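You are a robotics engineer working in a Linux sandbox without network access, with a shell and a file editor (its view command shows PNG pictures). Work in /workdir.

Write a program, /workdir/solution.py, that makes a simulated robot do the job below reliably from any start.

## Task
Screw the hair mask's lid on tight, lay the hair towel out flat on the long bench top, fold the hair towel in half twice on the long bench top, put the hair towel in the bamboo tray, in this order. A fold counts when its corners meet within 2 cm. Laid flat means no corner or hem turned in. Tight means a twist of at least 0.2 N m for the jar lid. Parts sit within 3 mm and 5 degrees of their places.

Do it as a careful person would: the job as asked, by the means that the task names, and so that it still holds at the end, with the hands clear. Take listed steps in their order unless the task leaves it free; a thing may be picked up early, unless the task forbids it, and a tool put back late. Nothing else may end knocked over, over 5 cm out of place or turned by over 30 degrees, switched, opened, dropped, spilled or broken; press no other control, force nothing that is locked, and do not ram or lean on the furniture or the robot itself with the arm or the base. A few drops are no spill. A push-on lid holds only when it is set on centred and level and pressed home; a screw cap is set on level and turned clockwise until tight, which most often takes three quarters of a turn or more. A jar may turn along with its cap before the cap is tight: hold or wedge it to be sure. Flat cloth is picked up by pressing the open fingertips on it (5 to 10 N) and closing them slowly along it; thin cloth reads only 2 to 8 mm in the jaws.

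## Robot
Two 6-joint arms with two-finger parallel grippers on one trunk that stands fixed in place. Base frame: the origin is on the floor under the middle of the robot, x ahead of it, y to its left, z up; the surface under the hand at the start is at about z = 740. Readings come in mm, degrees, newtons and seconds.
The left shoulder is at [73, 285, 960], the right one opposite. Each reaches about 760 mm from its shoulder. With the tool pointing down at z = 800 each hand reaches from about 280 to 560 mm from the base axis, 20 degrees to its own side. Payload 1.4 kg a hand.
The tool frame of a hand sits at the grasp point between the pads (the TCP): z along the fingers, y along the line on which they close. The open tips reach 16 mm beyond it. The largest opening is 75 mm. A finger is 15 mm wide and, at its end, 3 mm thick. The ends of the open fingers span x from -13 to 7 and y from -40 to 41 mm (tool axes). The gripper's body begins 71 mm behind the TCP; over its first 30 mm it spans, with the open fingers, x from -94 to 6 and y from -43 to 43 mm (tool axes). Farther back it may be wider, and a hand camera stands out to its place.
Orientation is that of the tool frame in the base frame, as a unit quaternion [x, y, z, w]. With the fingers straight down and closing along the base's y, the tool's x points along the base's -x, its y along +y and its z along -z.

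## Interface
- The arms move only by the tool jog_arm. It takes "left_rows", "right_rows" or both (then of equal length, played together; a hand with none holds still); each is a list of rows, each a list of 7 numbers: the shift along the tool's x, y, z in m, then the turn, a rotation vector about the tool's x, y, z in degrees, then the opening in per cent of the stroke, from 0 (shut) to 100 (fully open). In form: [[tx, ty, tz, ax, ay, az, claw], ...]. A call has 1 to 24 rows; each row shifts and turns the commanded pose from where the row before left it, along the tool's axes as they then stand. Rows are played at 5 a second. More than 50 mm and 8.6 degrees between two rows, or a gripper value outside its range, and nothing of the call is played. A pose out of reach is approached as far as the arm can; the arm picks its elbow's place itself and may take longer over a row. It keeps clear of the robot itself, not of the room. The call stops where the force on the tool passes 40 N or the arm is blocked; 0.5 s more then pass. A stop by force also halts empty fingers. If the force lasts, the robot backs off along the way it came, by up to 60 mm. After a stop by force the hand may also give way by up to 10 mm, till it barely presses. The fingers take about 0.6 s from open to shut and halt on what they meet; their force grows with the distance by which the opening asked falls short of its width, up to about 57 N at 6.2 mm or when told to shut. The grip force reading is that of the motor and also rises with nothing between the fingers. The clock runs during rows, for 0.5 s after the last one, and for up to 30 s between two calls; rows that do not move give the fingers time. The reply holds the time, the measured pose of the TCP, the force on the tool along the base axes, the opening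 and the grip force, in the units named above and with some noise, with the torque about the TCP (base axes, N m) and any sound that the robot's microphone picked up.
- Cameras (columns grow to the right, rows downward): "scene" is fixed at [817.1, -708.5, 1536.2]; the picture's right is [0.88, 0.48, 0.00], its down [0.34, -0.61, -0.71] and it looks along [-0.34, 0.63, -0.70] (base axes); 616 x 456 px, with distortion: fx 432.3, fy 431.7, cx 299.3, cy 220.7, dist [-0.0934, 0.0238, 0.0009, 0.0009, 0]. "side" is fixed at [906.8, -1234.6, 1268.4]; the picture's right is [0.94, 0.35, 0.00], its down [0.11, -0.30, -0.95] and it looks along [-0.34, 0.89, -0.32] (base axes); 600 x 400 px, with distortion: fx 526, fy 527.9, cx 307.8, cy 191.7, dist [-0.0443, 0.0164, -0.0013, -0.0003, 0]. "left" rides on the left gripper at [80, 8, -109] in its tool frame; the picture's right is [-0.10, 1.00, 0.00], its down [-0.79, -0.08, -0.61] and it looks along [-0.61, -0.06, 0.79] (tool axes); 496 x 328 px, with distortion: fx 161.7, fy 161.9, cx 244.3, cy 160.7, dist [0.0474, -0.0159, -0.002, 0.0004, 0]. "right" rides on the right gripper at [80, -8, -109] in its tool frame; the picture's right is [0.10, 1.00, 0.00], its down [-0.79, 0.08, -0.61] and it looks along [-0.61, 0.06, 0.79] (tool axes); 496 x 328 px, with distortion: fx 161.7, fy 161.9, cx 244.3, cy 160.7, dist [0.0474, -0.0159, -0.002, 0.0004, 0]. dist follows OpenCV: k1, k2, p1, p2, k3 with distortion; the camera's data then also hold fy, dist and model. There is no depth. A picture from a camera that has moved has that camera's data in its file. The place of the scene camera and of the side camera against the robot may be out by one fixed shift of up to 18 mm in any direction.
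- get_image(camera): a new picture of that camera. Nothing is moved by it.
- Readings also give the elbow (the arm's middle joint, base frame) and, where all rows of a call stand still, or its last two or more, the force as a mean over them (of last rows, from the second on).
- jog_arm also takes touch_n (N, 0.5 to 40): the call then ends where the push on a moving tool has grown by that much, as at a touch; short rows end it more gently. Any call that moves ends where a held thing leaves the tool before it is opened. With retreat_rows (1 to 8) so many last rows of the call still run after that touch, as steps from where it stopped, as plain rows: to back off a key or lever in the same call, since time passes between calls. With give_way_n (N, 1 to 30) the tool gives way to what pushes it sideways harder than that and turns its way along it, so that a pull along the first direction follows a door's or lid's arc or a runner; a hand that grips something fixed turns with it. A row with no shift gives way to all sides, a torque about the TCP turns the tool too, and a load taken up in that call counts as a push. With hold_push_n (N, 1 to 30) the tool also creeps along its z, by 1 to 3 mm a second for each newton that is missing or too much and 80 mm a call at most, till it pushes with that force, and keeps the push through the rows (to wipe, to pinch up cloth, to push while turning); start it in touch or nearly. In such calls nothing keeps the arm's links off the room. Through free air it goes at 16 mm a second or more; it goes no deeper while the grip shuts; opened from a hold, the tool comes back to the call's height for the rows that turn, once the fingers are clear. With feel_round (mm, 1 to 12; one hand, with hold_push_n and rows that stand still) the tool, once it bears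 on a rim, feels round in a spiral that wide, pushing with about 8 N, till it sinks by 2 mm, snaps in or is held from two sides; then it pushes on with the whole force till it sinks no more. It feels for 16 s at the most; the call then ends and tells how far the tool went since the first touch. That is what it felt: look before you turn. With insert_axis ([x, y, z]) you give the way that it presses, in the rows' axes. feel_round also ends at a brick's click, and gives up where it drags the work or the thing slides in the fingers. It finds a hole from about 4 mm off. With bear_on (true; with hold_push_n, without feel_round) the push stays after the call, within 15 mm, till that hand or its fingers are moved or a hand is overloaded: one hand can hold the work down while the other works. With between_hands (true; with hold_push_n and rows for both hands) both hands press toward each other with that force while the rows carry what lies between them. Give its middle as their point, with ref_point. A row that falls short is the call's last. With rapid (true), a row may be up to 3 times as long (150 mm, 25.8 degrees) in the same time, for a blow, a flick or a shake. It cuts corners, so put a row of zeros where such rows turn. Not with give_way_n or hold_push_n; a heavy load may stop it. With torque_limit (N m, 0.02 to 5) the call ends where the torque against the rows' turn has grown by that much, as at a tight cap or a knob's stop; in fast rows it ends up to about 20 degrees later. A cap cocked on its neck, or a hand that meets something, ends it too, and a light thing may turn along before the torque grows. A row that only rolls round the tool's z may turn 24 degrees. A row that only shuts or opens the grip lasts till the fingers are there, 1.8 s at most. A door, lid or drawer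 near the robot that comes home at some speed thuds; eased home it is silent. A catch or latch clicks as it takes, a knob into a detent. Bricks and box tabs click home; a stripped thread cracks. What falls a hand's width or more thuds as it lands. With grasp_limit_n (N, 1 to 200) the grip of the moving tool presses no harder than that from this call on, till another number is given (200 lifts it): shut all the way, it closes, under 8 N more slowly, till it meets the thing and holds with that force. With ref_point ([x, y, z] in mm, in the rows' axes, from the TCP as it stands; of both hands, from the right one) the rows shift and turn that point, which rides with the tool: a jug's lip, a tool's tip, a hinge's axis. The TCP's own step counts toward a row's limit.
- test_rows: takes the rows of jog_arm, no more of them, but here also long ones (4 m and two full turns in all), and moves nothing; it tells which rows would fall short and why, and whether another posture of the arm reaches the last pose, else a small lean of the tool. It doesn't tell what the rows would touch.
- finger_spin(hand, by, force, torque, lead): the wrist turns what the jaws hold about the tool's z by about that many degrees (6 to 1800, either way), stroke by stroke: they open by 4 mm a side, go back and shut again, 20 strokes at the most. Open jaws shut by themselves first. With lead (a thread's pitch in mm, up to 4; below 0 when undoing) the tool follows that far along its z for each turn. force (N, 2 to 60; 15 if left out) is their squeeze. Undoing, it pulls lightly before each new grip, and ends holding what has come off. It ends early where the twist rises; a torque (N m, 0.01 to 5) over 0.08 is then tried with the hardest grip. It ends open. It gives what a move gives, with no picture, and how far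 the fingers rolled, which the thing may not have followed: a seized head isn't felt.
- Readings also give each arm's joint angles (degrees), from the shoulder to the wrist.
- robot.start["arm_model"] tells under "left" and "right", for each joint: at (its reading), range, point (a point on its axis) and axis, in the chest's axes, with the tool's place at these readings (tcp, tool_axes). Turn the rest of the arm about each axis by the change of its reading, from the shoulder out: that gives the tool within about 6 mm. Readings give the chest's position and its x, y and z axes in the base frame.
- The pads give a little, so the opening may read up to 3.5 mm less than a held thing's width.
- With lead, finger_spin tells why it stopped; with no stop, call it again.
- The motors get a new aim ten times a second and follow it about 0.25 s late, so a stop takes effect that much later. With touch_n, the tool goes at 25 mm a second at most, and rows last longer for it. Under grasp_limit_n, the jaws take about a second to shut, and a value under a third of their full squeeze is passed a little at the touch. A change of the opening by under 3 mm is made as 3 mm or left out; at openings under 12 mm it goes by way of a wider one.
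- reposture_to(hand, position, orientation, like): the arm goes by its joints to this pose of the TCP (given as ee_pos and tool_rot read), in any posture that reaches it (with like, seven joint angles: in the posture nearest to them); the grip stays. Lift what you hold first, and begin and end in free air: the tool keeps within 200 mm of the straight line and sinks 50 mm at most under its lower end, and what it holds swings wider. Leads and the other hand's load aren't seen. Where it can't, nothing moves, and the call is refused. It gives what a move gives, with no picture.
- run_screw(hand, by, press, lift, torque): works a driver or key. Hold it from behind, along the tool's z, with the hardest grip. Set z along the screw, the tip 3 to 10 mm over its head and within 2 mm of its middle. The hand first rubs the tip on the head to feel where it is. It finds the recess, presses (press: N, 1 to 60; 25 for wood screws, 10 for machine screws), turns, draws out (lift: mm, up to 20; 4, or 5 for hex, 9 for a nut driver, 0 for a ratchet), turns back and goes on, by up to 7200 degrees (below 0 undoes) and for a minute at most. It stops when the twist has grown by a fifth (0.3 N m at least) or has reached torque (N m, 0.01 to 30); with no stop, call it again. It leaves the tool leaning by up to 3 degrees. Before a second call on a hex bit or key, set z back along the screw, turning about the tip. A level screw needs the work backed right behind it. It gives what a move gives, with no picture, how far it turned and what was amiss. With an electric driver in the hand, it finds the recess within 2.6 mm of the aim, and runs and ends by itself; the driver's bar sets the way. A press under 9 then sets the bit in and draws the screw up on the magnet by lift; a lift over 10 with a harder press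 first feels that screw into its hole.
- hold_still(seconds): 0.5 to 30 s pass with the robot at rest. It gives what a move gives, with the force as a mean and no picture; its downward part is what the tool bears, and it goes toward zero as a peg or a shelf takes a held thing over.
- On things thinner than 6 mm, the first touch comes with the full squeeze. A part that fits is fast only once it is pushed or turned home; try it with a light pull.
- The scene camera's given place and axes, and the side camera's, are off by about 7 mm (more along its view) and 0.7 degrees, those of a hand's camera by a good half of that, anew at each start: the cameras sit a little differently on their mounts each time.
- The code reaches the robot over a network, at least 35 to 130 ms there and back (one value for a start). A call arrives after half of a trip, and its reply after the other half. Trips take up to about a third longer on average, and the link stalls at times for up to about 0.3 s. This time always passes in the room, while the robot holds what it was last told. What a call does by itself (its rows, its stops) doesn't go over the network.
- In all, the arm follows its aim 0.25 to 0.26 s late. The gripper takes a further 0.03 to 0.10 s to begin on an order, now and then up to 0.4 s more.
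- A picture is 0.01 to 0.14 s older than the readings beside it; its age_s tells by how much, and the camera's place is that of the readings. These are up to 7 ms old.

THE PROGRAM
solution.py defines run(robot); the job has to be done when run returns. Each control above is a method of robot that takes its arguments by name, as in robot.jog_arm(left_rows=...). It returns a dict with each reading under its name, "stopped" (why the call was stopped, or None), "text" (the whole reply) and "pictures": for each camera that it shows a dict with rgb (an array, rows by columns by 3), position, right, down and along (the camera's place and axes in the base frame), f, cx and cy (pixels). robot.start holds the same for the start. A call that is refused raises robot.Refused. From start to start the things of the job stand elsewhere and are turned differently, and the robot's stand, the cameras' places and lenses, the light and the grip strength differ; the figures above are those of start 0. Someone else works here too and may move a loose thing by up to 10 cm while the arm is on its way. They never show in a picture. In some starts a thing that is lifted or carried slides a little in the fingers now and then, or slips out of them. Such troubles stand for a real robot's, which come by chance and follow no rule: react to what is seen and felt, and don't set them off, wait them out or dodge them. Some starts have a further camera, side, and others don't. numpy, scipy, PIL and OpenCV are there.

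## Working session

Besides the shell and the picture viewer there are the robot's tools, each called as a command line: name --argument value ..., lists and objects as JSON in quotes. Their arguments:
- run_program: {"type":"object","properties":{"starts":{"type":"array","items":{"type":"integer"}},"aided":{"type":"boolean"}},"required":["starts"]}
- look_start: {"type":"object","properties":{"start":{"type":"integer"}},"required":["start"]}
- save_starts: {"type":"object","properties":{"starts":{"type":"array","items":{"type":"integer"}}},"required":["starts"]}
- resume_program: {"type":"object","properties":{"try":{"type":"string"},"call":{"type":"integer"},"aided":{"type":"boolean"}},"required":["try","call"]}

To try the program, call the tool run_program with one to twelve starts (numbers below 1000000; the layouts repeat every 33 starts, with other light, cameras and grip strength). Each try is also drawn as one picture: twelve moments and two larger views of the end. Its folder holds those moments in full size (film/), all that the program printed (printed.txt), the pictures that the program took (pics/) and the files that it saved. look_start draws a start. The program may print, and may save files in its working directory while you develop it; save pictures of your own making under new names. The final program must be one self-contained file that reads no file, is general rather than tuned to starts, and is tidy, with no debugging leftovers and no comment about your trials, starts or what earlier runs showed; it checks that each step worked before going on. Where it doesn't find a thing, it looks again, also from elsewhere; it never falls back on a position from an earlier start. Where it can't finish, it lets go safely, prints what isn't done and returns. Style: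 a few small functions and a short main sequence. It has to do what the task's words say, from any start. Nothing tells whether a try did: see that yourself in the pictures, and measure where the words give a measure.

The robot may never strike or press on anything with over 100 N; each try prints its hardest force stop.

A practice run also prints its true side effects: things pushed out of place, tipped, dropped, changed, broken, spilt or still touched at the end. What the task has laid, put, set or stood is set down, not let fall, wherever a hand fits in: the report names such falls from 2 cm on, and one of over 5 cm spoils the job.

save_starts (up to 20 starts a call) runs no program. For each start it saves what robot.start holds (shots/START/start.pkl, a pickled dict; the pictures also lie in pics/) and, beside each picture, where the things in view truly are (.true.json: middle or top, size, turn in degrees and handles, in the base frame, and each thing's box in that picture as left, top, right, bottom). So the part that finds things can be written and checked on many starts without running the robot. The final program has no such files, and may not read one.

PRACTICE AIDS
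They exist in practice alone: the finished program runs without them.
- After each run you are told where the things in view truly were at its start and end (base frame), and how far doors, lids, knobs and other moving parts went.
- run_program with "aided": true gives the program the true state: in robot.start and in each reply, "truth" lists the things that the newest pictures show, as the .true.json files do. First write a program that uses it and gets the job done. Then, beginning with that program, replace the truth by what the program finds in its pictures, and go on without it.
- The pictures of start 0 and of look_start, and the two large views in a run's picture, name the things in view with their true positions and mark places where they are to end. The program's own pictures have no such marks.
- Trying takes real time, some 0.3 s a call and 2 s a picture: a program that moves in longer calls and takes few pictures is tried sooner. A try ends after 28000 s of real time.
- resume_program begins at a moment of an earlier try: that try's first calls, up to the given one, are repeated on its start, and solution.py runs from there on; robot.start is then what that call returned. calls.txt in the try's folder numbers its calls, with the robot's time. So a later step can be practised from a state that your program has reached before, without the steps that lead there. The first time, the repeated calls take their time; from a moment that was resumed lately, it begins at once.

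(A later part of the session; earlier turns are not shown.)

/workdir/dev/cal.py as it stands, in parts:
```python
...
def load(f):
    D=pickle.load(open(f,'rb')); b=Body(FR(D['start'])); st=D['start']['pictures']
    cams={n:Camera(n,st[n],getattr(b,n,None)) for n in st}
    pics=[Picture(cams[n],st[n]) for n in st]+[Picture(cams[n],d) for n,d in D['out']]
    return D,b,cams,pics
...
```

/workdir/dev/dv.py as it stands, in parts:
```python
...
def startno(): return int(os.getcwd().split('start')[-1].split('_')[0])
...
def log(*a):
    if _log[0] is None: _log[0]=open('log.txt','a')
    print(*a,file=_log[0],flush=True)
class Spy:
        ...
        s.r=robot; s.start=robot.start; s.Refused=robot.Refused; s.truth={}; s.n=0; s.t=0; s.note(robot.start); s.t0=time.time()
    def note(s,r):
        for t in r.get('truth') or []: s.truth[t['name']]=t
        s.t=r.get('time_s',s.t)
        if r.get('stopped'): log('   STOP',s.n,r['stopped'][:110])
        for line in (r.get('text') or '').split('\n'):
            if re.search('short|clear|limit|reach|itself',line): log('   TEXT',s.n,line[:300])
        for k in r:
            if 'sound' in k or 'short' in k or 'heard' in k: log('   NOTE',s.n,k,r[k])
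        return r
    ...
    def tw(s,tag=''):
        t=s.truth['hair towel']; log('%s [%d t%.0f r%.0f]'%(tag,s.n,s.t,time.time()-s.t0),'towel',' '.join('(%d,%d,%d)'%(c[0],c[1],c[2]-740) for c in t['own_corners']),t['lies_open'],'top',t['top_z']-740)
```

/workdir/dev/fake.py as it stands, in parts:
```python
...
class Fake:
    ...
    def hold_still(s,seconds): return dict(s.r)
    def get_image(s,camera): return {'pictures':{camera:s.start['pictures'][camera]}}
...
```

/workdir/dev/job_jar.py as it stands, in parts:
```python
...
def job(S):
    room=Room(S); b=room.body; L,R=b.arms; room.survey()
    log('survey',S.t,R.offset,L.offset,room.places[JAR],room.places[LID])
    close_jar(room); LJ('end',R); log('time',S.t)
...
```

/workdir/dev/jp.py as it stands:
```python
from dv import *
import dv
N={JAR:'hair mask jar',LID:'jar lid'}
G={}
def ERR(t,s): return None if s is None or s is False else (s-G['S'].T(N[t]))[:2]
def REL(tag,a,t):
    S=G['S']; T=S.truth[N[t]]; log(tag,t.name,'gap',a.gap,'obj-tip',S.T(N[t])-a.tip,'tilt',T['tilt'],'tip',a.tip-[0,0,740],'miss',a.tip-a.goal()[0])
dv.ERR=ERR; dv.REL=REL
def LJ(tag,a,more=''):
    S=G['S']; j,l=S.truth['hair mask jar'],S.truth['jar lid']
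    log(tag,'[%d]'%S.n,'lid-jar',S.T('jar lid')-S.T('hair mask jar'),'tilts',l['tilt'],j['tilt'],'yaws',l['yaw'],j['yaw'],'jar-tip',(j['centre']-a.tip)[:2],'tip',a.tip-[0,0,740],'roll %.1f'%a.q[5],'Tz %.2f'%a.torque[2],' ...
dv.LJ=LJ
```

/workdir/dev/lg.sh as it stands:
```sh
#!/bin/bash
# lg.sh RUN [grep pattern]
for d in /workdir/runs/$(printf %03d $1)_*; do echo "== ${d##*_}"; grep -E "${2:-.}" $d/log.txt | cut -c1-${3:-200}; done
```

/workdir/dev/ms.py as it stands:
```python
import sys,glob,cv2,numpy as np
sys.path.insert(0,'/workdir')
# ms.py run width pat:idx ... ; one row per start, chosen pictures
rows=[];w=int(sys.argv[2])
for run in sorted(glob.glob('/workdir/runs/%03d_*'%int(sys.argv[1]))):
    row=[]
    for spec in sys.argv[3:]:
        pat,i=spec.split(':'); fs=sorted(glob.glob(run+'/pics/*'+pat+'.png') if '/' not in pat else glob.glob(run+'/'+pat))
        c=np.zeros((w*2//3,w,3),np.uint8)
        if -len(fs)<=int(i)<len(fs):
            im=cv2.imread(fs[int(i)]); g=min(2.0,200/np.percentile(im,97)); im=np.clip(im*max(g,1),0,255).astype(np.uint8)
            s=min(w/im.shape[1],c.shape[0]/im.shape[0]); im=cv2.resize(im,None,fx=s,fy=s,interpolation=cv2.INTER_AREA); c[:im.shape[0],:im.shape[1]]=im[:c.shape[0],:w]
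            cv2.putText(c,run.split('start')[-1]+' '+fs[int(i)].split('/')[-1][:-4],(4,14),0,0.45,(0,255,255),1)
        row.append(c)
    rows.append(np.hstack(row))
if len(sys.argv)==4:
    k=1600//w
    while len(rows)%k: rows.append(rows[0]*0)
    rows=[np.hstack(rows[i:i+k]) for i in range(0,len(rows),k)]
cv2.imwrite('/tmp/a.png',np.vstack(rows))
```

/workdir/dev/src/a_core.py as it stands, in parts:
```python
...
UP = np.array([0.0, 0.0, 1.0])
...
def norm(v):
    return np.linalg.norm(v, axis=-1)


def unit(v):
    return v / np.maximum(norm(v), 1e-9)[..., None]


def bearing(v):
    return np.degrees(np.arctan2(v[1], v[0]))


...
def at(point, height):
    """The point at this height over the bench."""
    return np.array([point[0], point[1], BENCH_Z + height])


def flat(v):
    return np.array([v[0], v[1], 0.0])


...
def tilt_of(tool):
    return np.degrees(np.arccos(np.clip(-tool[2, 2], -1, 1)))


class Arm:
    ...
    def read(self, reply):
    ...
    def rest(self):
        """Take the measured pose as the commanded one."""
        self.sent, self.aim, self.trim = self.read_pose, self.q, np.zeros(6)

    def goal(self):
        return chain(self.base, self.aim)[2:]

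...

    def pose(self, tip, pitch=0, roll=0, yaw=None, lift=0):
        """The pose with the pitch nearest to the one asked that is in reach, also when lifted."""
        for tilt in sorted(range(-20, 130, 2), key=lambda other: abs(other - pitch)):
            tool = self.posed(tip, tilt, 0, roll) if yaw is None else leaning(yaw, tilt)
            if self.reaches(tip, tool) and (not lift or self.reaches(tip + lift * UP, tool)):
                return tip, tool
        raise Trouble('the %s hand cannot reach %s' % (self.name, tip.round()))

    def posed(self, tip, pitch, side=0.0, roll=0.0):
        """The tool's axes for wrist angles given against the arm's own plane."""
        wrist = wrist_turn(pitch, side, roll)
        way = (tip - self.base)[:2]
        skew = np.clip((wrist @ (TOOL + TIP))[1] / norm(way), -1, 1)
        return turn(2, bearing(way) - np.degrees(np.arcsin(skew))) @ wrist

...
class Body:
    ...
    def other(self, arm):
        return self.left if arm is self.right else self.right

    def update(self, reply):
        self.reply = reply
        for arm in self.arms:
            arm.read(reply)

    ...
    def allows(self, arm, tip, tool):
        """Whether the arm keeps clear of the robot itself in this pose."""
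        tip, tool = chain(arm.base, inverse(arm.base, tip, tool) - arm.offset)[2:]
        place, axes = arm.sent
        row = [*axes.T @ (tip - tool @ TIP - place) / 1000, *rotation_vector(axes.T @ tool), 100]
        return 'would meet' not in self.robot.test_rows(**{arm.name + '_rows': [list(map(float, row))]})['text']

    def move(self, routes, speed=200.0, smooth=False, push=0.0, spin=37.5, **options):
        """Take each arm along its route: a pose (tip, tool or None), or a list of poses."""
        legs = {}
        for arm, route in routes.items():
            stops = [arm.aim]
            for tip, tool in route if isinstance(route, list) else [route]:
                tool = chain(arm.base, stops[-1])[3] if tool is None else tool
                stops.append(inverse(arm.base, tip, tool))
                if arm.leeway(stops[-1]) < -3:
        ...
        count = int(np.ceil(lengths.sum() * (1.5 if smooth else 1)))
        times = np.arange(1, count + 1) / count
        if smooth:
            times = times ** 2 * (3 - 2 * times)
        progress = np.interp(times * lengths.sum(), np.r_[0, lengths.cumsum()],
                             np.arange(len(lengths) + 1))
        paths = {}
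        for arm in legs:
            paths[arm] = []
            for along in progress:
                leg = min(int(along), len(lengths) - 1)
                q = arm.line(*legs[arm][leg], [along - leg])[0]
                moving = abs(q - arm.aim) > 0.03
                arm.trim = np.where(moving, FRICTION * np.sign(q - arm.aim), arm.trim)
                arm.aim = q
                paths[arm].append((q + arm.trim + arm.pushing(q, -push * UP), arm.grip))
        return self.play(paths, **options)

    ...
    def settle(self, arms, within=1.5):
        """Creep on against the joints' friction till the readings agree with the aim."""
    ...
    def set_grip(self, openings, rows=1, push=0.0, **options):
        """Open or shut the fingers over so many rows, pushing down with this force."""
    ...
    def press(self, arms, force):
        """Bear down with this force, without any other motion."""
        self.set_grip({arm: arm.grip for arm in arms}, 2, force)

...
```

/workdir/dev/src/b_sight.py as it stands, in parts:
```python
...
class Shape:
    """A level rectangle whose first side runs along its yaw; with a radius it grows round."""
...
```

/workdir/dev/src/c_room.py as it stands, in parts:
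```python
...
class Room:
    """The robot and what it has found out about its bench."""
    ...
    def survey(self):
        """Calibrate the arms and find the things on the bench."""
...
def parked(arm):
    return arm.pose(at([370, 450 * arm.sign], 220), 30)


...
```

```bash
cd /workdir; cp dev/tw.py dev/tw_old.py; mkdir -p dev/cache; python3 - <<'E'
p='dev/dv.py'; s=open(p).read()
s=s.replace("""    def note(s,r):
""","""    def note(s,r):
        if 'time_s' not in r and 'pictures' not in r: return r
""")
open(p,'w').write(s)
E
cat > dev/tw.py <<'E'
from jp import *
import copy
def P(*x): return np.array(x,float)
def boot(robot,fresh=False):
    """Room, from a cached survey where there is one"""
    S=Spy(robot); G['S']=S
    f='/workdir/dev/cache/%d.pkl'%startno()
    if not S.start.get('pictures') or 'left' not in S.start['pictures'] or 'right' not in S.start['pictures'] or 'left_ee_pos' not in S.start:
        r=S.hold_still(seconds=0.5); S.start=dict(r,pictures={c:S.get_image(camera=c)['pictures'][c] for c in ('scene','left','right')})
    room=Room(S)
    if os.path.exists(f) and not fresh:
        D=pickle.load(open(f,'rb'))
        for a in room.body.arms: a.offset=D['off'][a.name]
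        room.body.update(room.body.reply)
        for a in room.body.arms: a.rest()
        for n,c in room.cameras.items(): c.error,c.wood,c.light=D['cam'][n]
        for k in('bench','tray','board','heap'): setattr(room,k,Shape(*D[k]))
    else:
        room.survey(); save(room)
    return S,room,room.body
def save(room):
    D=dict(off={a.name:a.offset for a in room.body.arms},cam={n:(c.error,c.wood,c.light) for n,c in room.cameras.items()})
    for k in('bench','tray','board','heap'): s=getattr(room,k); D[k]=(s.centre,s.yaw,s.size,s.height)
    pickle.dump(D,open('/workdir/dev/cache/%d.pkl'%startno(),'wb'))
def pic(S,*cams): return [S.get_image(camera=c)['pictures'][c] for c in cams]
def ends(S):
    """corners as far-left, far-right, near-left, near-right of a roughly flat towel"""
    C=S.C(); pairs=sorted([(0,3),(1,2)],key=lambda p:-C[list(p),0].sum())
    return [k for p in pairs for k in sorted(p,key=lambda k:-C[k,1])]
def tpinch(b,T,opening=37,push=7,rows=8,h=50):
    """T: arm->(point,tool)"""
    for a in T: a.grip=opening
    b.move({a:(at(p,h),R) for a,(p,R) in T.items()})
    b.move({a:(p+UP*(8*np.sin(np.radians(tilt_of(R)))+5),R) for a,(p,R) in T.items()},speed=100)
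    b.settle(list(T))
    b.set_grip({a:opening for a in T},2,push); b.set_grip({a:0 for a in T},rows,push)
def guard(job):
    def run(robot):
        try: job(*boot(robot))
        except Exception:
            import traceback; log(traceback.format_exc())
    return run
E
cat > solution.py <<'E'
import sys; sys.path.insert(0,'/workdir/dev')
from tw import *
@guard
def run(S,room,b):
    L,R=b.arms; S.tw('start'); log(room.board.centre,room.tray.centre)
    b.move({a:parked(a) for a in b.arms}); pic(S,'scene')
    C=S.C(); i,j=ends(S)[:2]; u=unit(flat(C[i]-C[j])); v=P(u[1],-u[0],0); cy=(C[i]+C[j])[1]/2
    T={a:a.pose(at(C[k]-a.sign*24*u-10*v,0),15,yaw=bearing(v),lift=70) for a,k in((L,i),(R,j))}
    b.move({a:(p+UP*70,Rr) for a,(p,Rr) in T.items()}); pic(S,'left','right'); tpinch(b,T); S.tw('pinch'); log([(a.gap,a.tip,tilt_of(a.tool)) for a in b.arms])
    w=225-24-12
    b.move({a:a.pose(P(520,cy+a.sign*w,1060),30,yaw=0) for a in b.arms},smooth=True); S.tw('edge'); log([(a.gap,a.tip) for a in b.arms]); pic(S,'left','right','scene')
    b.move({a:[a.pose(P(380,cy+a.sign*w,1010),10,yaw=0),a.pose(P(390,cy+a.sign*w,960),10,yaw=0),a.pose(P(560,cy+a.sign*w,800),20,yaw=0),a.pose(P(630,cy+a.sign*w,752),20,yaw=0)] for a in b.arms},smooth=True,speed=150); S.tw('laid')
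    b.set_grip({R:40,L:40},3); b.move({a:(a.tip+P(0,0,60),None) for a in b.arms}); S.tw('flat'); pic(S,'left','right')
    b.move({a:parked(a) for a in b.arms}); pic(S,'scene')
E
tail -n 3 runs/014_start1/calls.txt; tail -n 3 runs/014_start1/log.txt | cut -c1-200
```

```text
30 77.7 s jog_arm
31 77.8 s get_image
32 77.9 s get_image
edge [26 t61 r159] towel (598,-301,71) (655,-290,273) (600,126,321) (575,126,102) 0.17 top 324.0
laid [28 t67 r170] towel (602,-307,3) (444,-291,13) (410,128,50) (587,131,3) 0.81 top 54.0
flat [30 t78 r185] towel (599,-307,3) (445,-289,24) (347,124,28) (588,131,3) 0.84 top 31.0
```

resume_program --try "runs/014_start1" --call 32 --aided true

```text
start 1: the program ran to its end; ended at 153 s after 53 calls; force stops 0; side effects: none; picture: runs/023_start1/film.png
truly, at the start (base frame, mm): hair mask jar middle [302.0, -440.0, 772.0], turned 41.0 degrees; jar lid middle [403.0, -113.0, 747.0], turned 52.0 degrees; hair towel middle [541.0, -325.0, 760.0], its own corners [[497.0, -207.0, 743.0], [612.0, -244.0, 743.0], [656.0, -294.0, 771.0], [501.0, -436.0, 743.0]], 31% lying open; long bench top top [635.0, 135.0, 740.0], turned -90.0 degrees; towel basket top [435.0, 290.0, 745.0], turned -82.0 degrees; jar board middle [324.0, -334.0, 744.0], turned -111.0 degrees; bamboo tray middle [435.0, 290.0, 755.0], turned -82.0 degrees
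truly, at the end (base frame, mm): hair mask jar middle [302.0, -440.0, 772.0], turned 41.0 degrees; jar lid middle [382.0, -57.0, 747.0], turned 48.0 degrees; hair towel middle [500.0, 64.0, 753.0], its own corners [[663.0, 1.0, 743.0], [501.0, -32.0, 751.0], [457.0, 171.0, 743.0], [640.0, 98.0, 743.0]], 47% lying open; long bench top top [635.0, 135.0, 740.0], turned -90.0 degrees; towel basket top [435.0, 290.0, 745.0], turned -82.0 degrees; jar board middle [324.0, -334.0, 744.0], turned -111.0 degrees; bamboo tray middle [435.0, 290.0, 755.0], turned -82.0 degrees
```

```bash
cd /workdir; dev/lg.sh 23; python3 dev/ms.py 23 520 scene:-3 scene:-2 scene:-1; cp /tmp/a.png /tmp/b.png; python3 dev/ms.py 23 520 left:-3 left:-2 left:-1; python3 -c "
import cv2,numpy as np
cv2.imwrite('/tmp/a.png',np.vstack([cv2.imread('/tmp/b.png'),cv2.imread('/tmp/a.png')]))"
```

```text
== start1
start [27 t101 r33] towel (599,-307,3) (445,-289,24) (347,124,28) (588,131,3) 0.84 top 31.0
[ 320. -330.  748.] [435.9 295.7 770. ]
pinch [40 t129 r69] towel (593,-289,1) (445,-289,24) (348,124,29) (589,105,3) 0.8 top 31.0
[(4.9, array([576.3, 102.2, 741.8]), np.float64(16.79080634642607)), (0.0, array([ 583.1, -280.5,  740.6]), np.float64(12.93408759621236))]
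   STOP 41 stopped in row 5 (right hand): the held thing left the tool; the commanded pose is now the measured one
edge [42 t134 r79] towel (664,-66,3) (510,-66,12) (565,114,103) (533,104,311) 0.43 top 326.0
[(4.9, array([ 522.1,   98.6, 1051. ])), (0.0, array([ 518.8, -275.6, 1056.7]))]
laid [47 t141 r96] towel (662,2,3) (501,-32,12) (456,170,3) (641,100,17) 0.46 top 57.0
flat [49 t149 r109] towel (663,1,3) (501,-32,11) (457,171,3) (640,98,3) 0.47 top 56.0
```

View /tmp/a.png

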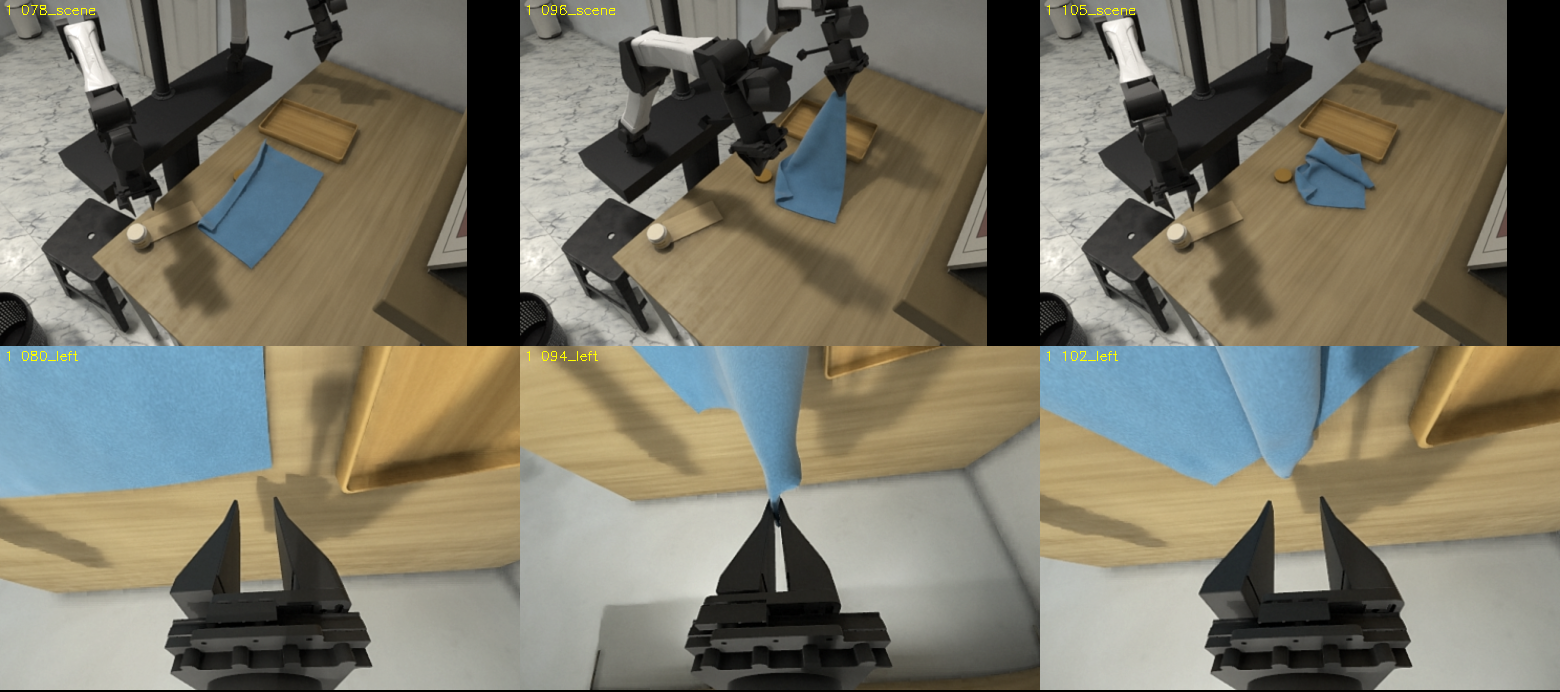

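```bash
cd /workdir; sed -n '56,64p' runs/023_start1/calls.txt; cat > solution.py <<'E'
import sys; sys.path.insert(0,'/workdir/dev')
from tw import *
@guard
def run(S,room,b):
    L,R=b.arms; S.tw('start')
    sites=[((585,-30),(585,-235),55,7,8),((500,50),(500,-170),37,7,8),((540,-20),(540,-250),75,7,8),((575,70),(575,-130),37,12,8),((480,-20),(490,-240),25,7,8),((530,60),(530,-150),55,4,8),((560,20),(560,-190),55,12,8)]
    for l,r,o,f,n in sites:
        T={a:a.pose(at(p,0),0,yaw=0,lift=60) for a,p in((L,l),(R,r))}
        tpinch(b,T,o,f,n); g=[(round(a.gap,1),round(a.tip[2]-740,1),round(tilt_of(a.tool)),a.force[2]) for a in b.arms]; pic(S,'right')
        b.move({a:(at(p,35),None) for a,(p,_) in T.items()},speed=100); S.tw(); log(o,f,n,g,[a.gap for a in b.arms]); pic(S,'right')
        b.move({a:(at(p,2),None) for a,(p,_) in T.items()},speed=100); b.set_grip({L:o,R:o},5,3); b.move({a:(at(p,50),None) for a,(p,_) in T.items()}); pic(S,'right'); S.tw()
    b.move({a:parked(a) for a in b.arms}); pic(S,'scene')
E
```

```text
56 101.3 s jog_arm
57 101.4 s get_image
58 101.5 s get_image
59 101.6 s get_image
60 111.0 s jog_arm
61 111.0 s get_image
62 113.8 s jog_arm
63 114.0 s get_image
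64 114.1 s get_image
```

resume_program --try "runs/023_start1" --call 60 --aided true

```text
start 1: the program ran to its end; ended at 279 s after 110 calls; force stops 0; side effects: none; picture: runs/024_start1/film.png
truly, at the start (base frame, mm): hair mask jar middle [302.0, -440.0, 772.0], turned 41.0 degrees; jar lid middle [403.0, -113.0, 747.0], turned 52.0 degrees; hair towel middle [541.0, -325.0, 760.0], its own corners [[497.0, -207.0, 743.0], [612.0, -244.0, 743.0], [656.0, -294.0, 771.0], [501.0, -436.0, 743.0]], 31% lying open; long bench top top [635.0, 135.0, 740.0], turned -90.0 degrees; towel basket top [435.0, 290.0, 745.0], turned -82.0 degrees; jar board middle [324.0, -334.0, 744.0], turned -111.0 degrees; bamboo tray middle [435.0, 290.0, 755.0], turned -82.0 degrees
truly, at the end (base frame, mm): hair mask jar middle [302.0, -440.0, 772.0], turned 41.0 degrees; jar lid middle [382.0, -63.0, 747.0], turned 43.0 degrees; hair towel middle [509.0, -79.0, 747.0], its own corners [[648.0, -240.0, 743.0], [483.0, -273.0, 768.0], [375.0, 108.0, 752.0], [612.0, 102.0, 743.0]], 73% lying open; long bench top top [635.0, 135.0, 740.0], turned -90.0 degrees; towel basket top [435.0, 290.0, 745.0], turned -82.0 degrees; jar board middle [324.0, -334.0, 744.0], turned -111.0 degrees; bamboo tray middle [435.0, 290.0, 755.0], turned -82.0 degrees
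```

```bash
cd /workdir; dev/lg.sh 24 | sed 's/np.float64//g'; cat > dev/mp.py <<'E'
import sys,glob,cv2,numpy as np
# mp.py RUNDIR width cols pattern [slice] [crop x0,y0,x1,y1]
run,w,k,pat=sys.argv[1],int(sys.argv[2]),int(sys.argv[3]),sys.argv[4]
fs=sorted(f for d in glob.glob('/workdir/runs/'+run) for p in pat.split(',') for f in glob.glob(d+'/pics/*'+p+'.png'))
if len(sys.argv)>5: fs=eval('fs[%s]'%sys.argv[5]) if ':' in sys.argv[5] else [fs[int(i)] for i in sys.argv[5].split(',')]
T=[]
for f in fs:
    im=cv2.imread(f); im=np.clip(im*max(1,min(2.0,200/np.percentile(im,97))),0,255).astype(np.uint8)
    if len(sys.argv)>6: a,b,c,d=map(int,sys.argv[6].split(',')); im=im[b:d,a:c]
    h=T[0].shape[0] if T else w*im.shape[0]//im.shape[1]
    im=cv2.resize(im,(w,h),interpolation=cv2.INTER_AREA); cv2.putText(im,f.split('start')[-1].replace('/pics/',' ')[:-4],(4,12),0,0.4,(0,255,255),1); T.append(im)
while len(T)%k: T.append(T[0]*0)
cv2.imwrite('/tmp/a.png',np.vstack([np.hstack(T[i:i+k]) for i in range(0,len(T),k)]))
E
python3 dev/mp.py 024* 260 6 right -21: 120,0,380,200
```

```text
== start1
start [4 t112 r4] towel (599,-307,3) (445,-289,24) (347,124,28) (588,131,3) 0.84 top 31.0
 [14 t126 r28] towel (607,-244,3) (458,-282,27) (362,125,16) (620,80,3) 0.74 top 57.0
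55 7 8 [(3.8, (5.5), 35, (6.4)), (3.8, (-0.3), 9, (3.8))] [3.8, 3.8]
 [19 t130 r44] towel (606,-296,4) (455,-286,26) (361,125,16) (620,82,3) 0.79 top 35.0
 [28 t146 r72] towel (607,-282,3) (458,-277,28) (384,128,16) (589,114,3) 0.74 top 45.0
37 7 8 [(4.1, (0.4), 5, (6.9)), (4.3, (-1.7), 0, (5.9))] [4.1, 4.3]
 [33 t160 r100] towel (616,-284,3) (456,-282,28) (366,126,12) (609,115,3) 0.79 top 36.0
 [43 t177 r130] towel (599,-273,25) (450,-270,44) (369,122,11) (624,88,3) 0.71 top 58.0
75 7 8 [(8.4, (3.9), 23, (6.9)), (7.0, (-1.8), 2, (1.3))] [3.8, 7.0]
 [48 t180 r142] towel (614,-286,3) (460,-280,28) (365,125,12) (625,103,3) 0.78 top 34.0
 [58 t197 r175] towel (632,-265,3) (469,-275,28) (386,133,19) (621,85,32) 0.74 top 62.0
37 12 8 [(4.9, (1.2), 17, (10.4)), (3.8, (-1.1), 13, (10.0))] [4.6, 3.8]
 [63 t201 r185] towel (633,-276,3) (471,-276,28) (377,131,14) (630,111,3) 0.8 top 34.0
 [73 t217 r213] towel (633,-280,3) (470,-276,29) (360,82,13) (617,112,3) 0.75 top 59.0
25 7 8 [(3.8, (1.1), 11, (7.0)), (0.0, (-0.9), 0, (4.3))] [3.8, 0.0]
 [78 t220 r222] towel (633,-280,3) (470,-276,28) (356,89,12) (617,112,3) 0.77 top 35.0
 [88 t236 r246] towel (631,-258,3) (480,-266,28) (364,95,14) (591,122,3) 0.7 top 48.0
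55 4 8 [(5.1, (4.1), 12, (1.3)), (5.4, (2.1), 2, (0.9))] [5.1, 5.1]
 [93 t245 r266] towel (640,-260,3) (475,-274,28) (363,95,12) (606,124,3) 0.74 top 35.0
 [103 t261 r303] towel (646,-206,3) (489,-264,28) (385,106,13) (599,85,3) 0.63 top 70.0
55 12 8 [(7.3, (1.8), 20, (9.0)), (7.0, (-2.0), 7, (8.7))] [4.3, 4.3]
 [108 t275 r335] towel (648,-240,3) (483,-273,28) (375,108,12) (612,102,3) 0.73 top 34.0
```

View /tmp/a.png

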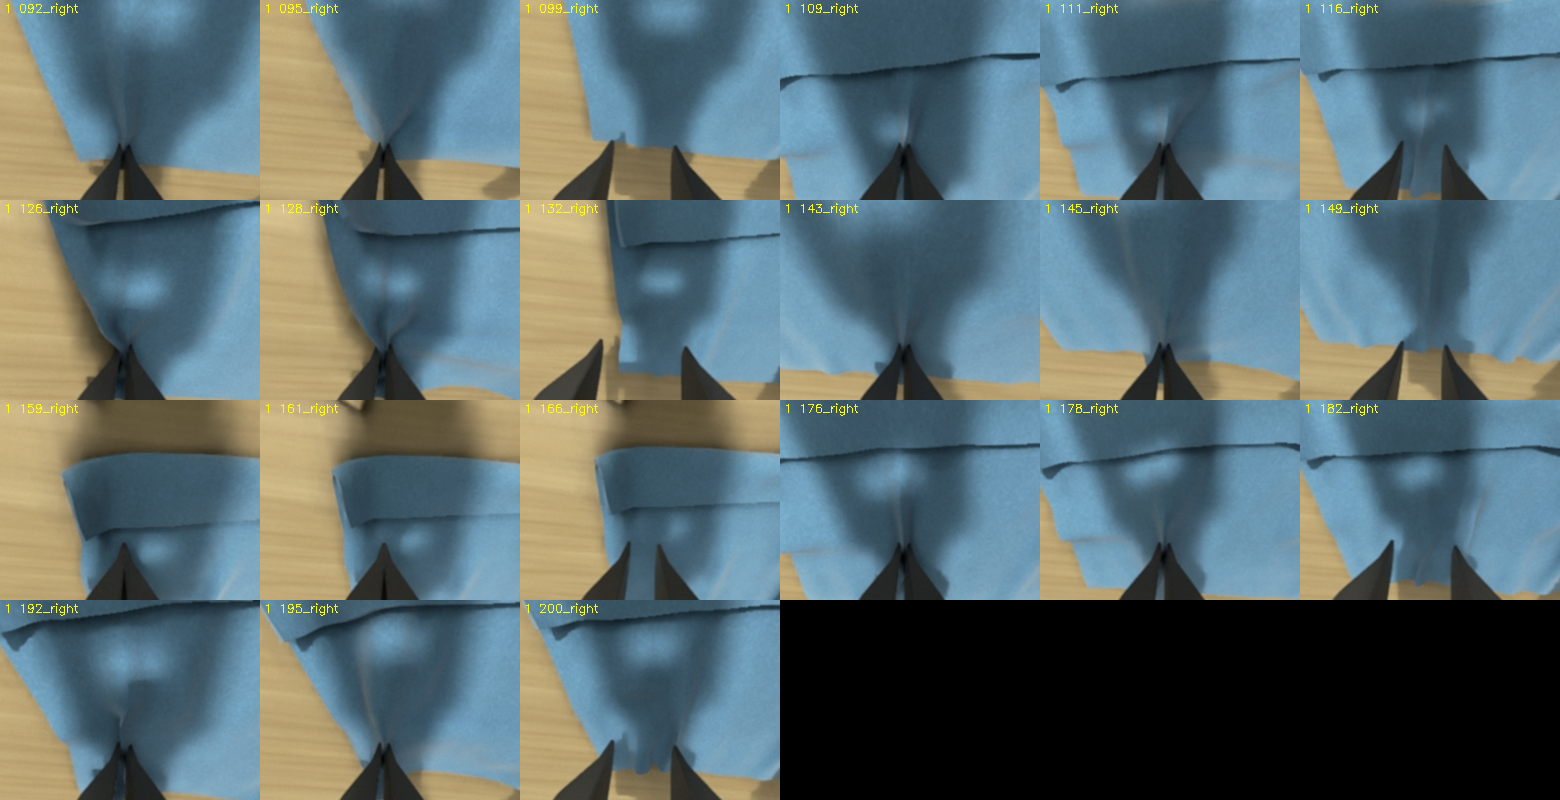

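```bash
cd /workdir; python3 - <<'E'
p='dev/src/a_core.py'; s=open(p).read()
s=s.replace("def move(self, routes, speed=200.0, smooth=False, push=0.0, spin=37.5, **options):","def move(self, routes, speed=200.0, smooth=False, push=0.0, spin=37.5, opening=None, **options):")
s=s.replace('''            paths[arm] = []
            for along in progress:
''','''            paths[arm] = []
            grips = np.linspace(arm.grip, arm.grip if opening is None else opening, count + 1)[1:]
            for along, arm.grip in zip(progress, grips):
''')
open(p,'w').write(s)
E
cat >> dev/tw.py <<'E'
HANG=P(530,0,1350)
def facing(a,p,yaw,tilt=0,lift=60): return a.pose(p,tilt,yaw=yaw,lift=lift)
def pinch(b,T,opening=44,push=7):
    """T: arm->(start centre, end centre, yaw)"""
    tools={a:facing(a,at(max((p,q),key=lambda x:norm(x-a.base)),0),yaw)[1] for a,(p,q,yaw) in T.items()}
    for a in T: a.grip=opening
    z={a:8*np.sin(np.radians(tilt_of(tools[a])))+4 for a in T}
    b.move({a:(at(p,55),tools[a]) for a,(p,q,yaw) in T.items()})
    b.move({a:(at(p,z[a]+8),tools[a]) for a,(p,q,yaw) in T.items()},speed=100); b.settle(list(T),2)
    b.move({a:(at(p,z[a]),tools[a]) for a,(p,q,yaw) in T.items()},push=push,speed=20)
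    if max(norm(p-q) for p,q,_ in T.values())>3: b.move({a:(at(q,z[a]),tools[a]) for a,(p,q,yaw) in T.items()},push=push,speed=opening/2/1.55,opening=0); b.press(list(T),push)
    else: b.set_grip({a:0 for a in T},8,push)
    log('pinch',[(a.name,a.gap,round(tilt_of(a.tool))) for a in T])
    return all(a.gap>1 for a in T)
def spread(b,T,opening=44,push=3):
    """T: arm->shift while opening"""
    b.press(list(T),push)
    b.move({a:(a.goal()[0]+d,None) for a,d in T.items()},push=push,speed=opening/2/1.15,opening=opening)
    b.move({a:(a.goal()[0]+50*UP,None) for a in T},speed=120)
def take(S,b,T,inset=22):
    C=S.C(); i=C[:,2].argmin(); c=C[i]; H=b.other(T); T.grip=75
    R=T.pose(c+UP*inset,70)[1]; back=unit(flat(R[:,2]))
    b.move({T:T.pose(at(c-150*back+T.sign*P(0,60,0),max(c[2]-740,130)),70)}); pic(S,T.name)
    b.move({T:T.pose(c-110*back+UP*inset,70)}); pic(S,T.name,'scene')
    c=S.C()[i]
    b.move({T:(c+18*R[:,2]+UP*inset,R)},speed=120); b.set_grip({T:0},3); c=S.C()[i]
    log('take',i,T.name,T.gap,(c-T.tip)@T.tool,'hang',norm(S.C()-H.tip),'off',(c-H.tip))
    return i
def ready(a): return a.pose(P(420,a.sign*230,930),55)
def seesaw(S,b,H,T):
    """T holds the bottom; ends with T at HANG"""
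    n=norm(H.tip-T.tip); w=max(0.42*n,130)
    b.move({T:[T.pose(P(540,T.sign*w,T.tip[2]+40),60,-100*T.sign),T.pose(P(540,T.sign*w,1100),70,-100*T.sign),T.pose(P(540,T.sign*100,1100+.6*w),80,-100*T.sign)],
            H:[H.pose(P(540,H.sign*30,1200),80,H.q[5]),H.pose(P(540,H.sign*w,1100),70,H.q[5]),H.pose(P(540,H.sign*w,1100-.6*w),55,H.q[5]/2)]},smooth=True)
    b.set_grip({H:75},2)
    b.move({H:[H.pose(P(480,H.sign*(w+60),1000),40,0),ready(H)],T:[T.pose(P(540,T.sign*50,1270),85,-100*T.sign),T.pose(HANG,90,-100*T.sign)]},smooth=True)
def flatten(S,room,b,cx,cy):
    L,R=b.arms
    c=S.T('hair towel'); p=at(c-45*unit(flat(c-R.base)),0); yaw=bearing(p-R.base)
    b.move({L:parked(L),R:facing(R,at(p,110),yaw,15)}); pic(S,'right')
    pinch(b,{R:(p,p,yaw)},55)
    top=at(R.base+unit(flat(c-R.base))*520,560)
    b.move({R:[R.pose(at(c,250),45),R.pose(top,90),R.pose(HANG,90)],L:[parked(L),parked(L),ready(L)]},smooth=True); S.tw('hang')
    take(S,b,L); seesaw(S,b,R,L); S.tw('hang2'); i=take(S,b,R); n=norm(L.tip-R.tip); w=n/2-8; log('diag',n)
    b.move({R:[R.pose(P(560,cy-w+40,R.tip[2]+40),60,100),R.pose(P(cx+100,cy-w,1020),60,90)],L:[L.pose(P(560,cy+90,1170),70,-100),L.pose(P(cx+100,cy+w,1020),60,-90)]},smooth=True); S.tw('diag'); pic(S,'scene')
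    b.move({a:[a.pose(P(cx+140,cy+a.sign*w,940),50,-90*a.sign),a.pose(P(cx-110,cy+a.sign*w,795),30,-90*a.sign)] for a in b.arms},smooth=True,speed=150); S.tw('flaps')
    b.set_grip({R:45},2); b.move({R:[(R.tip+P(0,-30,50),None),R.pose(P(cx,cy-150,950),10)]}); S.tw('let go'); pic(S,'right','scene')
    C=S.C(); j=[1,0,3,2][i]; B=C[j]; k=[3,2,1,0][j]; inw=unit(unit(flat(C[i]-B))+unit(flat(C[k]-B)))
    p=B+inw*34; yaw=bearing(p-R.base)
    ok=pinch(b,{R:(p,p,yaw)},50); pic(S,'right')
    w=195
    b.move({L:L.pose(P(cx+100,cy+w,1060),60,-90),R:R.pose(P(cx+100,cy-w,1060),60)},smooth=True); S.tw('edge'); pic(S,'scene')
    b.move({L:[L.pose(P(cx+170,cy+w,980),50,-90),L.pose(P(cx-130,cy+w,785),30,-90)],R:[R.pose(P(cx+170,cy-w,980),50),R.pose(P(cx-130,cy-w,755),20)]},smooth=True,speed=150); S.tw('laid')
    b.set_grip({R:40,L:30},3); b.move({R:[(R.tip+P(0,-20,40),None),R.pose(P(cx-40,cy-130,980),0)],L:[(L.tip+P(0,30,30),None),parked(L)]}); S.tw('flat'); pic(S,'right','scene')
def far_pinch(S,b,opening=44,side=5,deep=9):
    L,R=b.arms; C=S.C(); i,j=ends(S)[:2]; u=unit(flat(C[i]-C[j])); v=P(u[1],-u[0],0)
    T={}
    for a,k in((L,i),(R,j)):
        p=at(C[k]-a.sign*(side+opening/2)*u-deep*v,0); T[a]=(p,p-a.sign*u*opening/2,bearing(v))
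    b.move({a:facing(a,at(p,80),y) for a,(p,q,y) in T.items()}); pic(S,'left','right')
    return pinch(b,T,opening),u,v
def relay(S,b,cx,cy,opening=44):
    ok,u,v=far_pinch(S,b,opening); L,R=b.arms; w=norm(L.goal()[0]-R.goal()[0])/2+4
    def both(x,h,t=0): return {a:a.pose(P(cx+x,cy+a.sign*w,740+h),t,yaw=0) for a in b.arms}
    def way(*s): return {a:[both(*k)[a] for k in s] for a in b.arms}
    b.move(way((0,200,20),(-130,290,10)),smooth=True); S.tw('edge'); log([a.gap for a in b.arms]); pic(S,'scene')
    b.move(way((-160,235,5),(-60,130,5),(60,40,10),(116,8,10)),smooth=True,speed=150); S.tw('laid')
    spread(b,{a:P(0,a.sign*opening/2,0) for a in b.arms},opening); S.tw('flat'); pic(S,'left','right')
    b.move({a:parked(a) for a in b.arms}); pic(S,'scene')
AREA={13:(520,-75),15:(510,-80),7:(530,-100),5:(520,-50),14:(510,-70),4:(490,-170),9:(510,-160)}
E
cat > solution.py <<'E'
import sys; sys.path.insert(0,'/workdir/dev')
from tw import *
@guard
def run(S,room,b):
    cx,cy=AREA[startno()]; flatten(S,room,b,cx,cy); relay(S,b,cx,cy)
E
cat > dev/t_dry2.py <<'E'
import sys; sys.path.insert(0,'/workdir/dev'); sys.path.insert(0,'/workdir')
import os; os.chdir('/tmp')
from fake import *; import tw,dv,jp
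F=Fake(pickle.load(open('/workdir/shots/13/start.pkl','rb'))); F.hold=4
S=Spy(F); room=Room(S); b=room.body
dv.log=tw.log=lambda *a:None; S.tw=lambda *a:None; S.T=lambda n:np.array([632.,-355,760])
seq=[np.array([[530,0,900],[530,0,1000],[530,0,1000],[530,0,1000.]])]*4+[np.array([[530,0,850],[530,0,1000],[530,0,1000],[530,0,1000.]])]*4+[np.array([[410,-320,743],[630,-200,743],[410,170,743],[630,50,743.]])]
it=iter(seq); S.C=lambda:next(it,np.array([[640,-300,743],[390,-300,743],[390,150,743],[640,150,743.]]))
tw.flatten(S,room,b,520,-75); print(F.t); tw.relay(S,b,520,-75); print(F.t)
E
python3 dev/t_dry2.py 2>&1 | tail -8
```

```text
    spread(b,{a:P(0,a.sign*opening/2,0) for a in b.arms},opening); S.tw('flat'); pic(S,'left','right')
    ~~~~~~^^^^^^^^^^^^^^^^^^^^^^^^^^^^^^^^^^^^^^^^^^^^^^^^^^^^^^^
  File "/workdir/dev/tw.py", line 61, in spread
    b.move({a:(a.goal()[0]+50*UP,None) for a in T},speed=120)
    ~~~~~~^^^^^^^^^^^^^^^^^^^^^^^^^^^^^^^^^^^^^^^^^^^^^^^^^^^
  File "/workdir/dev/src/a_core.py", line 277, in move
    raise Trouble('the %s hand cannot reach %s' % (arm.name, tip.round()))
dv.Trouble: the right hand cannot reach [ 636. -277.  798.]
```

```bash
cd /workdir; python3 - <<'E'
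p='dev/src/a_core.py'; s=open(p).read()
s=s.replace('''    def posed(self''','''    def shifted(self, shift):
        """The aim moved by this much, with the wrist as it is where the reach allows."""
        return self.pose(self.goal()[0] + shift, round(180 - self.aim[1:4].sum()), self.aim[5], side=self.aim[4])

    def posed(self''')
s=s.replace("def pose(self, tip, pitch=0, roll=0, yaw=None, lift=0):","def pose(self, tip, pitch=0, roll=0, yaw=None, lift=0, side=0):")
s=s.replace("for tilt in sorted(range(-20, 130, 2), key=lambda other: abs(other - pitch)):\n            tool = self.posed(tip, tilt, 0, roll)","for tilt in sorted(range(-20, 130), key=lambda other: abs(other - pitch)):\n            tool = self.posed(tip, tilt, side, roll)")
open(p,'w').write(s)
p='dev/tw.py'; s=open(p).read()
s=s.replace("b.move({a:(a.goal()[0]+50*UP,None) for a in T},speed=120)","b.move({a:a.shifted(50*UP) for a in T},speed=120)")
s=s.replace("b.move({a:(a.goal()[0]+d,None) for a,d in T.items()},push","b.move({a:a.shifted(d) for a,d in T.items()},push")
s=s.replace("(R.tip+P(0,-30,50),None)","R.shifted(P(0,-30,50))").replace("(R.tip+P(0,-20,40),None)","R.shifted(P(0,-20,40))").replace("(L.tip+P(0,30,30),None)","L.shifted(P(0,30,30))")
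open(p,'w').write(s)
E
python3 dev/t_dry2.py 2>&1 | tail -8
```

```text
81.0
109.19999999999999
```

run_program --starts '[13,15,7,5]' --aided true

```text
start 13: the program ran to its end; ended at 168 s after 121 calls; force stops 0; side effects: none; picture: runs/025_start13/film.png
truly, at the start (base frame, mm): hair mask jar middle [363.0, -487.0, 768.0], turned 156.0 degrees; jar lid middle [368.0, -353.0, 753.0], turned -7.0 degrees; hair towel middle [632.0, -355.0, 760.0], its own corners [[559.0, -262.0, 743.0], [686.0, -261.0, 743.0], [757.0, -326.0, 752.0], [597.0, -461.0, 750.0]], 28% lying open; long bench top top [635.0, 135.0, 740.0], turned -90.0 degrees; towel basket top [472.0, 290.0, 745.0], turned -104.0 degrees; jar board middle [343.0, -277.0, 744.0], turned -111.0 degrees; bamboo tray middle [472.0, 290.0, 755.0], turned -104.0 degrees
truly, at the end (base frame, mm): hair mask jar middle [363.0, -487.0, 768.0], turned 156.0 degrees; jar lid middle [368.0, -365.0, 753.0], turned -1.0 degrees; hair towel middle [517.0, -70.0, 748.0], its own corners [[655.0, 22.0, 745.0], [401.0, 70.0, 747.0], [403.0, -168.0, 743.0], [656.0, -165.0, 743.0]], 50% lying open; long bench top top [635.0, 135.0, 740.0], turned -90.0 degrees; towel basket top [472.0, 290.0, 745.0], turned -104.0 degrees; jar board middle [345.0, -290.0, 744.0], turned -112.0 degrees; bamboo tray middle [472.0, 290.0, 755.0], turned -104.0 degrees

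start 15: the program ran to its end; ended at 165 s after 99 calls; force stops 0; side effects: none; picture: runs/025_start15/film.png
truly, at the start (base frame, mm): hair mask jar middle [346.0, -397.0, 773.0], turned 82.0 degrees; jar lid middle [396.0, -480.0, 747.0], turned -69.0 degrees; hair towel middle [619.0, -406.0, 760.0], its own corners [[561.0, -298.0, 743.0], [685.0, -320.0, 743.0], [686.0, -334.0, 762.0], [594.0, -508.0, 743.0]], 28% lying open; long bench top top [635.0, 135.0, 740.0], turned -90.0 degrees; towel basket top [464.0, 283.0, 745.0], turned -72.0 degrees; bamboo tray middle [464.0, 283.0, 755.0], turned -72.0 degrees; jar board middle [326.0, -295.0, 744.0], turned -94.0 degrees
truly, at the end (base frame, mm): hair mask jar middle [346.0, -397.0, 773.0], turned 82.0 degrees; jar lid middle [396.0, -480.0, 747.0], turned -69.0 degrees; hair towel middle [539.0, 51.0, 758.0], its own corners [[536.0, -89.0, 747.0], [620.0, 5.0, 759.0], [386.0, 118.0, 774.0], [474.0, 216.0, 748.0]], 41% lying open; long bench top top [635.0, 135.0, 740.0], turned -90.0 degrees; towel basket top [478.0, 248.0, 745.0], turned -73.0 degrees; jar board middle [326.0, -295.0, 744.0], turned -94.0 degrees; bamboo tray middle [478.0, 248.0, 755.0], turned -73.0 degrees

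start 7: the program ran to its end; ended at 169 s after 94 calls; force stops 0; side effects: none; picture: runs/025_start7/film.png
truly, at the start (base frame, mm): hair mask jar middle [389.0, -421.0, 773.0], turned -7.0 degrees; jar lid middle [499.0, -373.0, 751.0], turned 109.0 degrees; hair towel middle [638.0, -408.0, 761.0], its own corners [[611.0, -291.0, 743.0], [724.0, -343.0, 743.0], [709.0, -355.0, 757.0], [580.0, -502.0, 743.0]], 27% lying open; long bench top top [685.0, 85.0, 740.0], turned -90.0 degrees; towel basket top [492.0, 235.0, 745.0], turned -90.0 degrees; jar board middle [412.0, -355.0, 744.0], turned -58.0 degrees; bamboo tray middle [492.0, 235.0, 755.0], turned -90.0 degrees
truly, at the end (base frame, mm): hair mask jar middle [386.0, -422.0, 772.0], turned -3.0 degrees; jar lid middle [500.0, -368.0, 751.0], turned 103.0 degrees; hair towel middle [518.0, -91.0, 750.0], its own corners [[482.0, 73.0, 743.0], [632.0, -31.0, 743.0], [655.0, -239.0, 744.0], [431.0, -274.0, 743.0]], 63% lying open; long bench top top [685.0, 85.0, 740.0], turned -90.0 degrees; towel basket top [492.0, 235.0, 745.0], turned -90.0 degrees; jar board middle [412.0, -348.0, 744.0], turned -58.0 degrees; bamboo tray middle [492.0, 235.0, 755.0], turned -90.0 degrees

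start 5: the program ran to its end; ended at 139 s after 76 calls; force stops 0; side effects: hair towel is still touched; picture: runs/025_start5/film.png
truly, at the start (base frame, mm): hair mask jar middle [374.0, -342.0, 776.0], turned 74.0 degrees; jar lid middle [276.0, -288.0, 747.0], turned 75.0 degrees; hair towel middle [652.0, -396.0, 761.0], its own corners [[601.0, -285.0, 744.0], [724.0, -320.0, 743.0], [717.0, -341.0, 750.0], [602.0, -509.0, 743.0]], 28% lying open; long bench top top [635.0, 135.0, 740.0], turned -90.0 degrees; towel basket top [438.0, 315.0, 745.0], turned -77.0 degrees; jar board middle [371.0, -297.0, 744.0], turned -91.0 degrees; bamboo tray middle [438.0, 315.0, 755.0], turned -77.0 degrees
truly, at the end (base frame, mm): hair mask jar middle [374.0, -342.0, 776.0], turned 74.0 degrees; jar lid middle [276.0, -288.0, 747.0], turned 75.0 degrees; hair towel middle [432.0, 432.0, 885.0], its own corners [[387.0, 410.0, 1008.0], [381.0, 517.0, 1014.0], [463.0, 304.0, 755.0], [566.0, 396.0, 748.0]], 21% lying open; long bench top top [635.0, 135.0, 740.0], turned -90.0 degrees; towel basket top [438.0, 315.0, 745.0], turned -77.0 degrees; bamboo tray middle [438.0, 315.0, 755.0], turned -77.0 degrees; jar board middle [370.0, -297.0, 744.0], turned -91.0 degrees
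```

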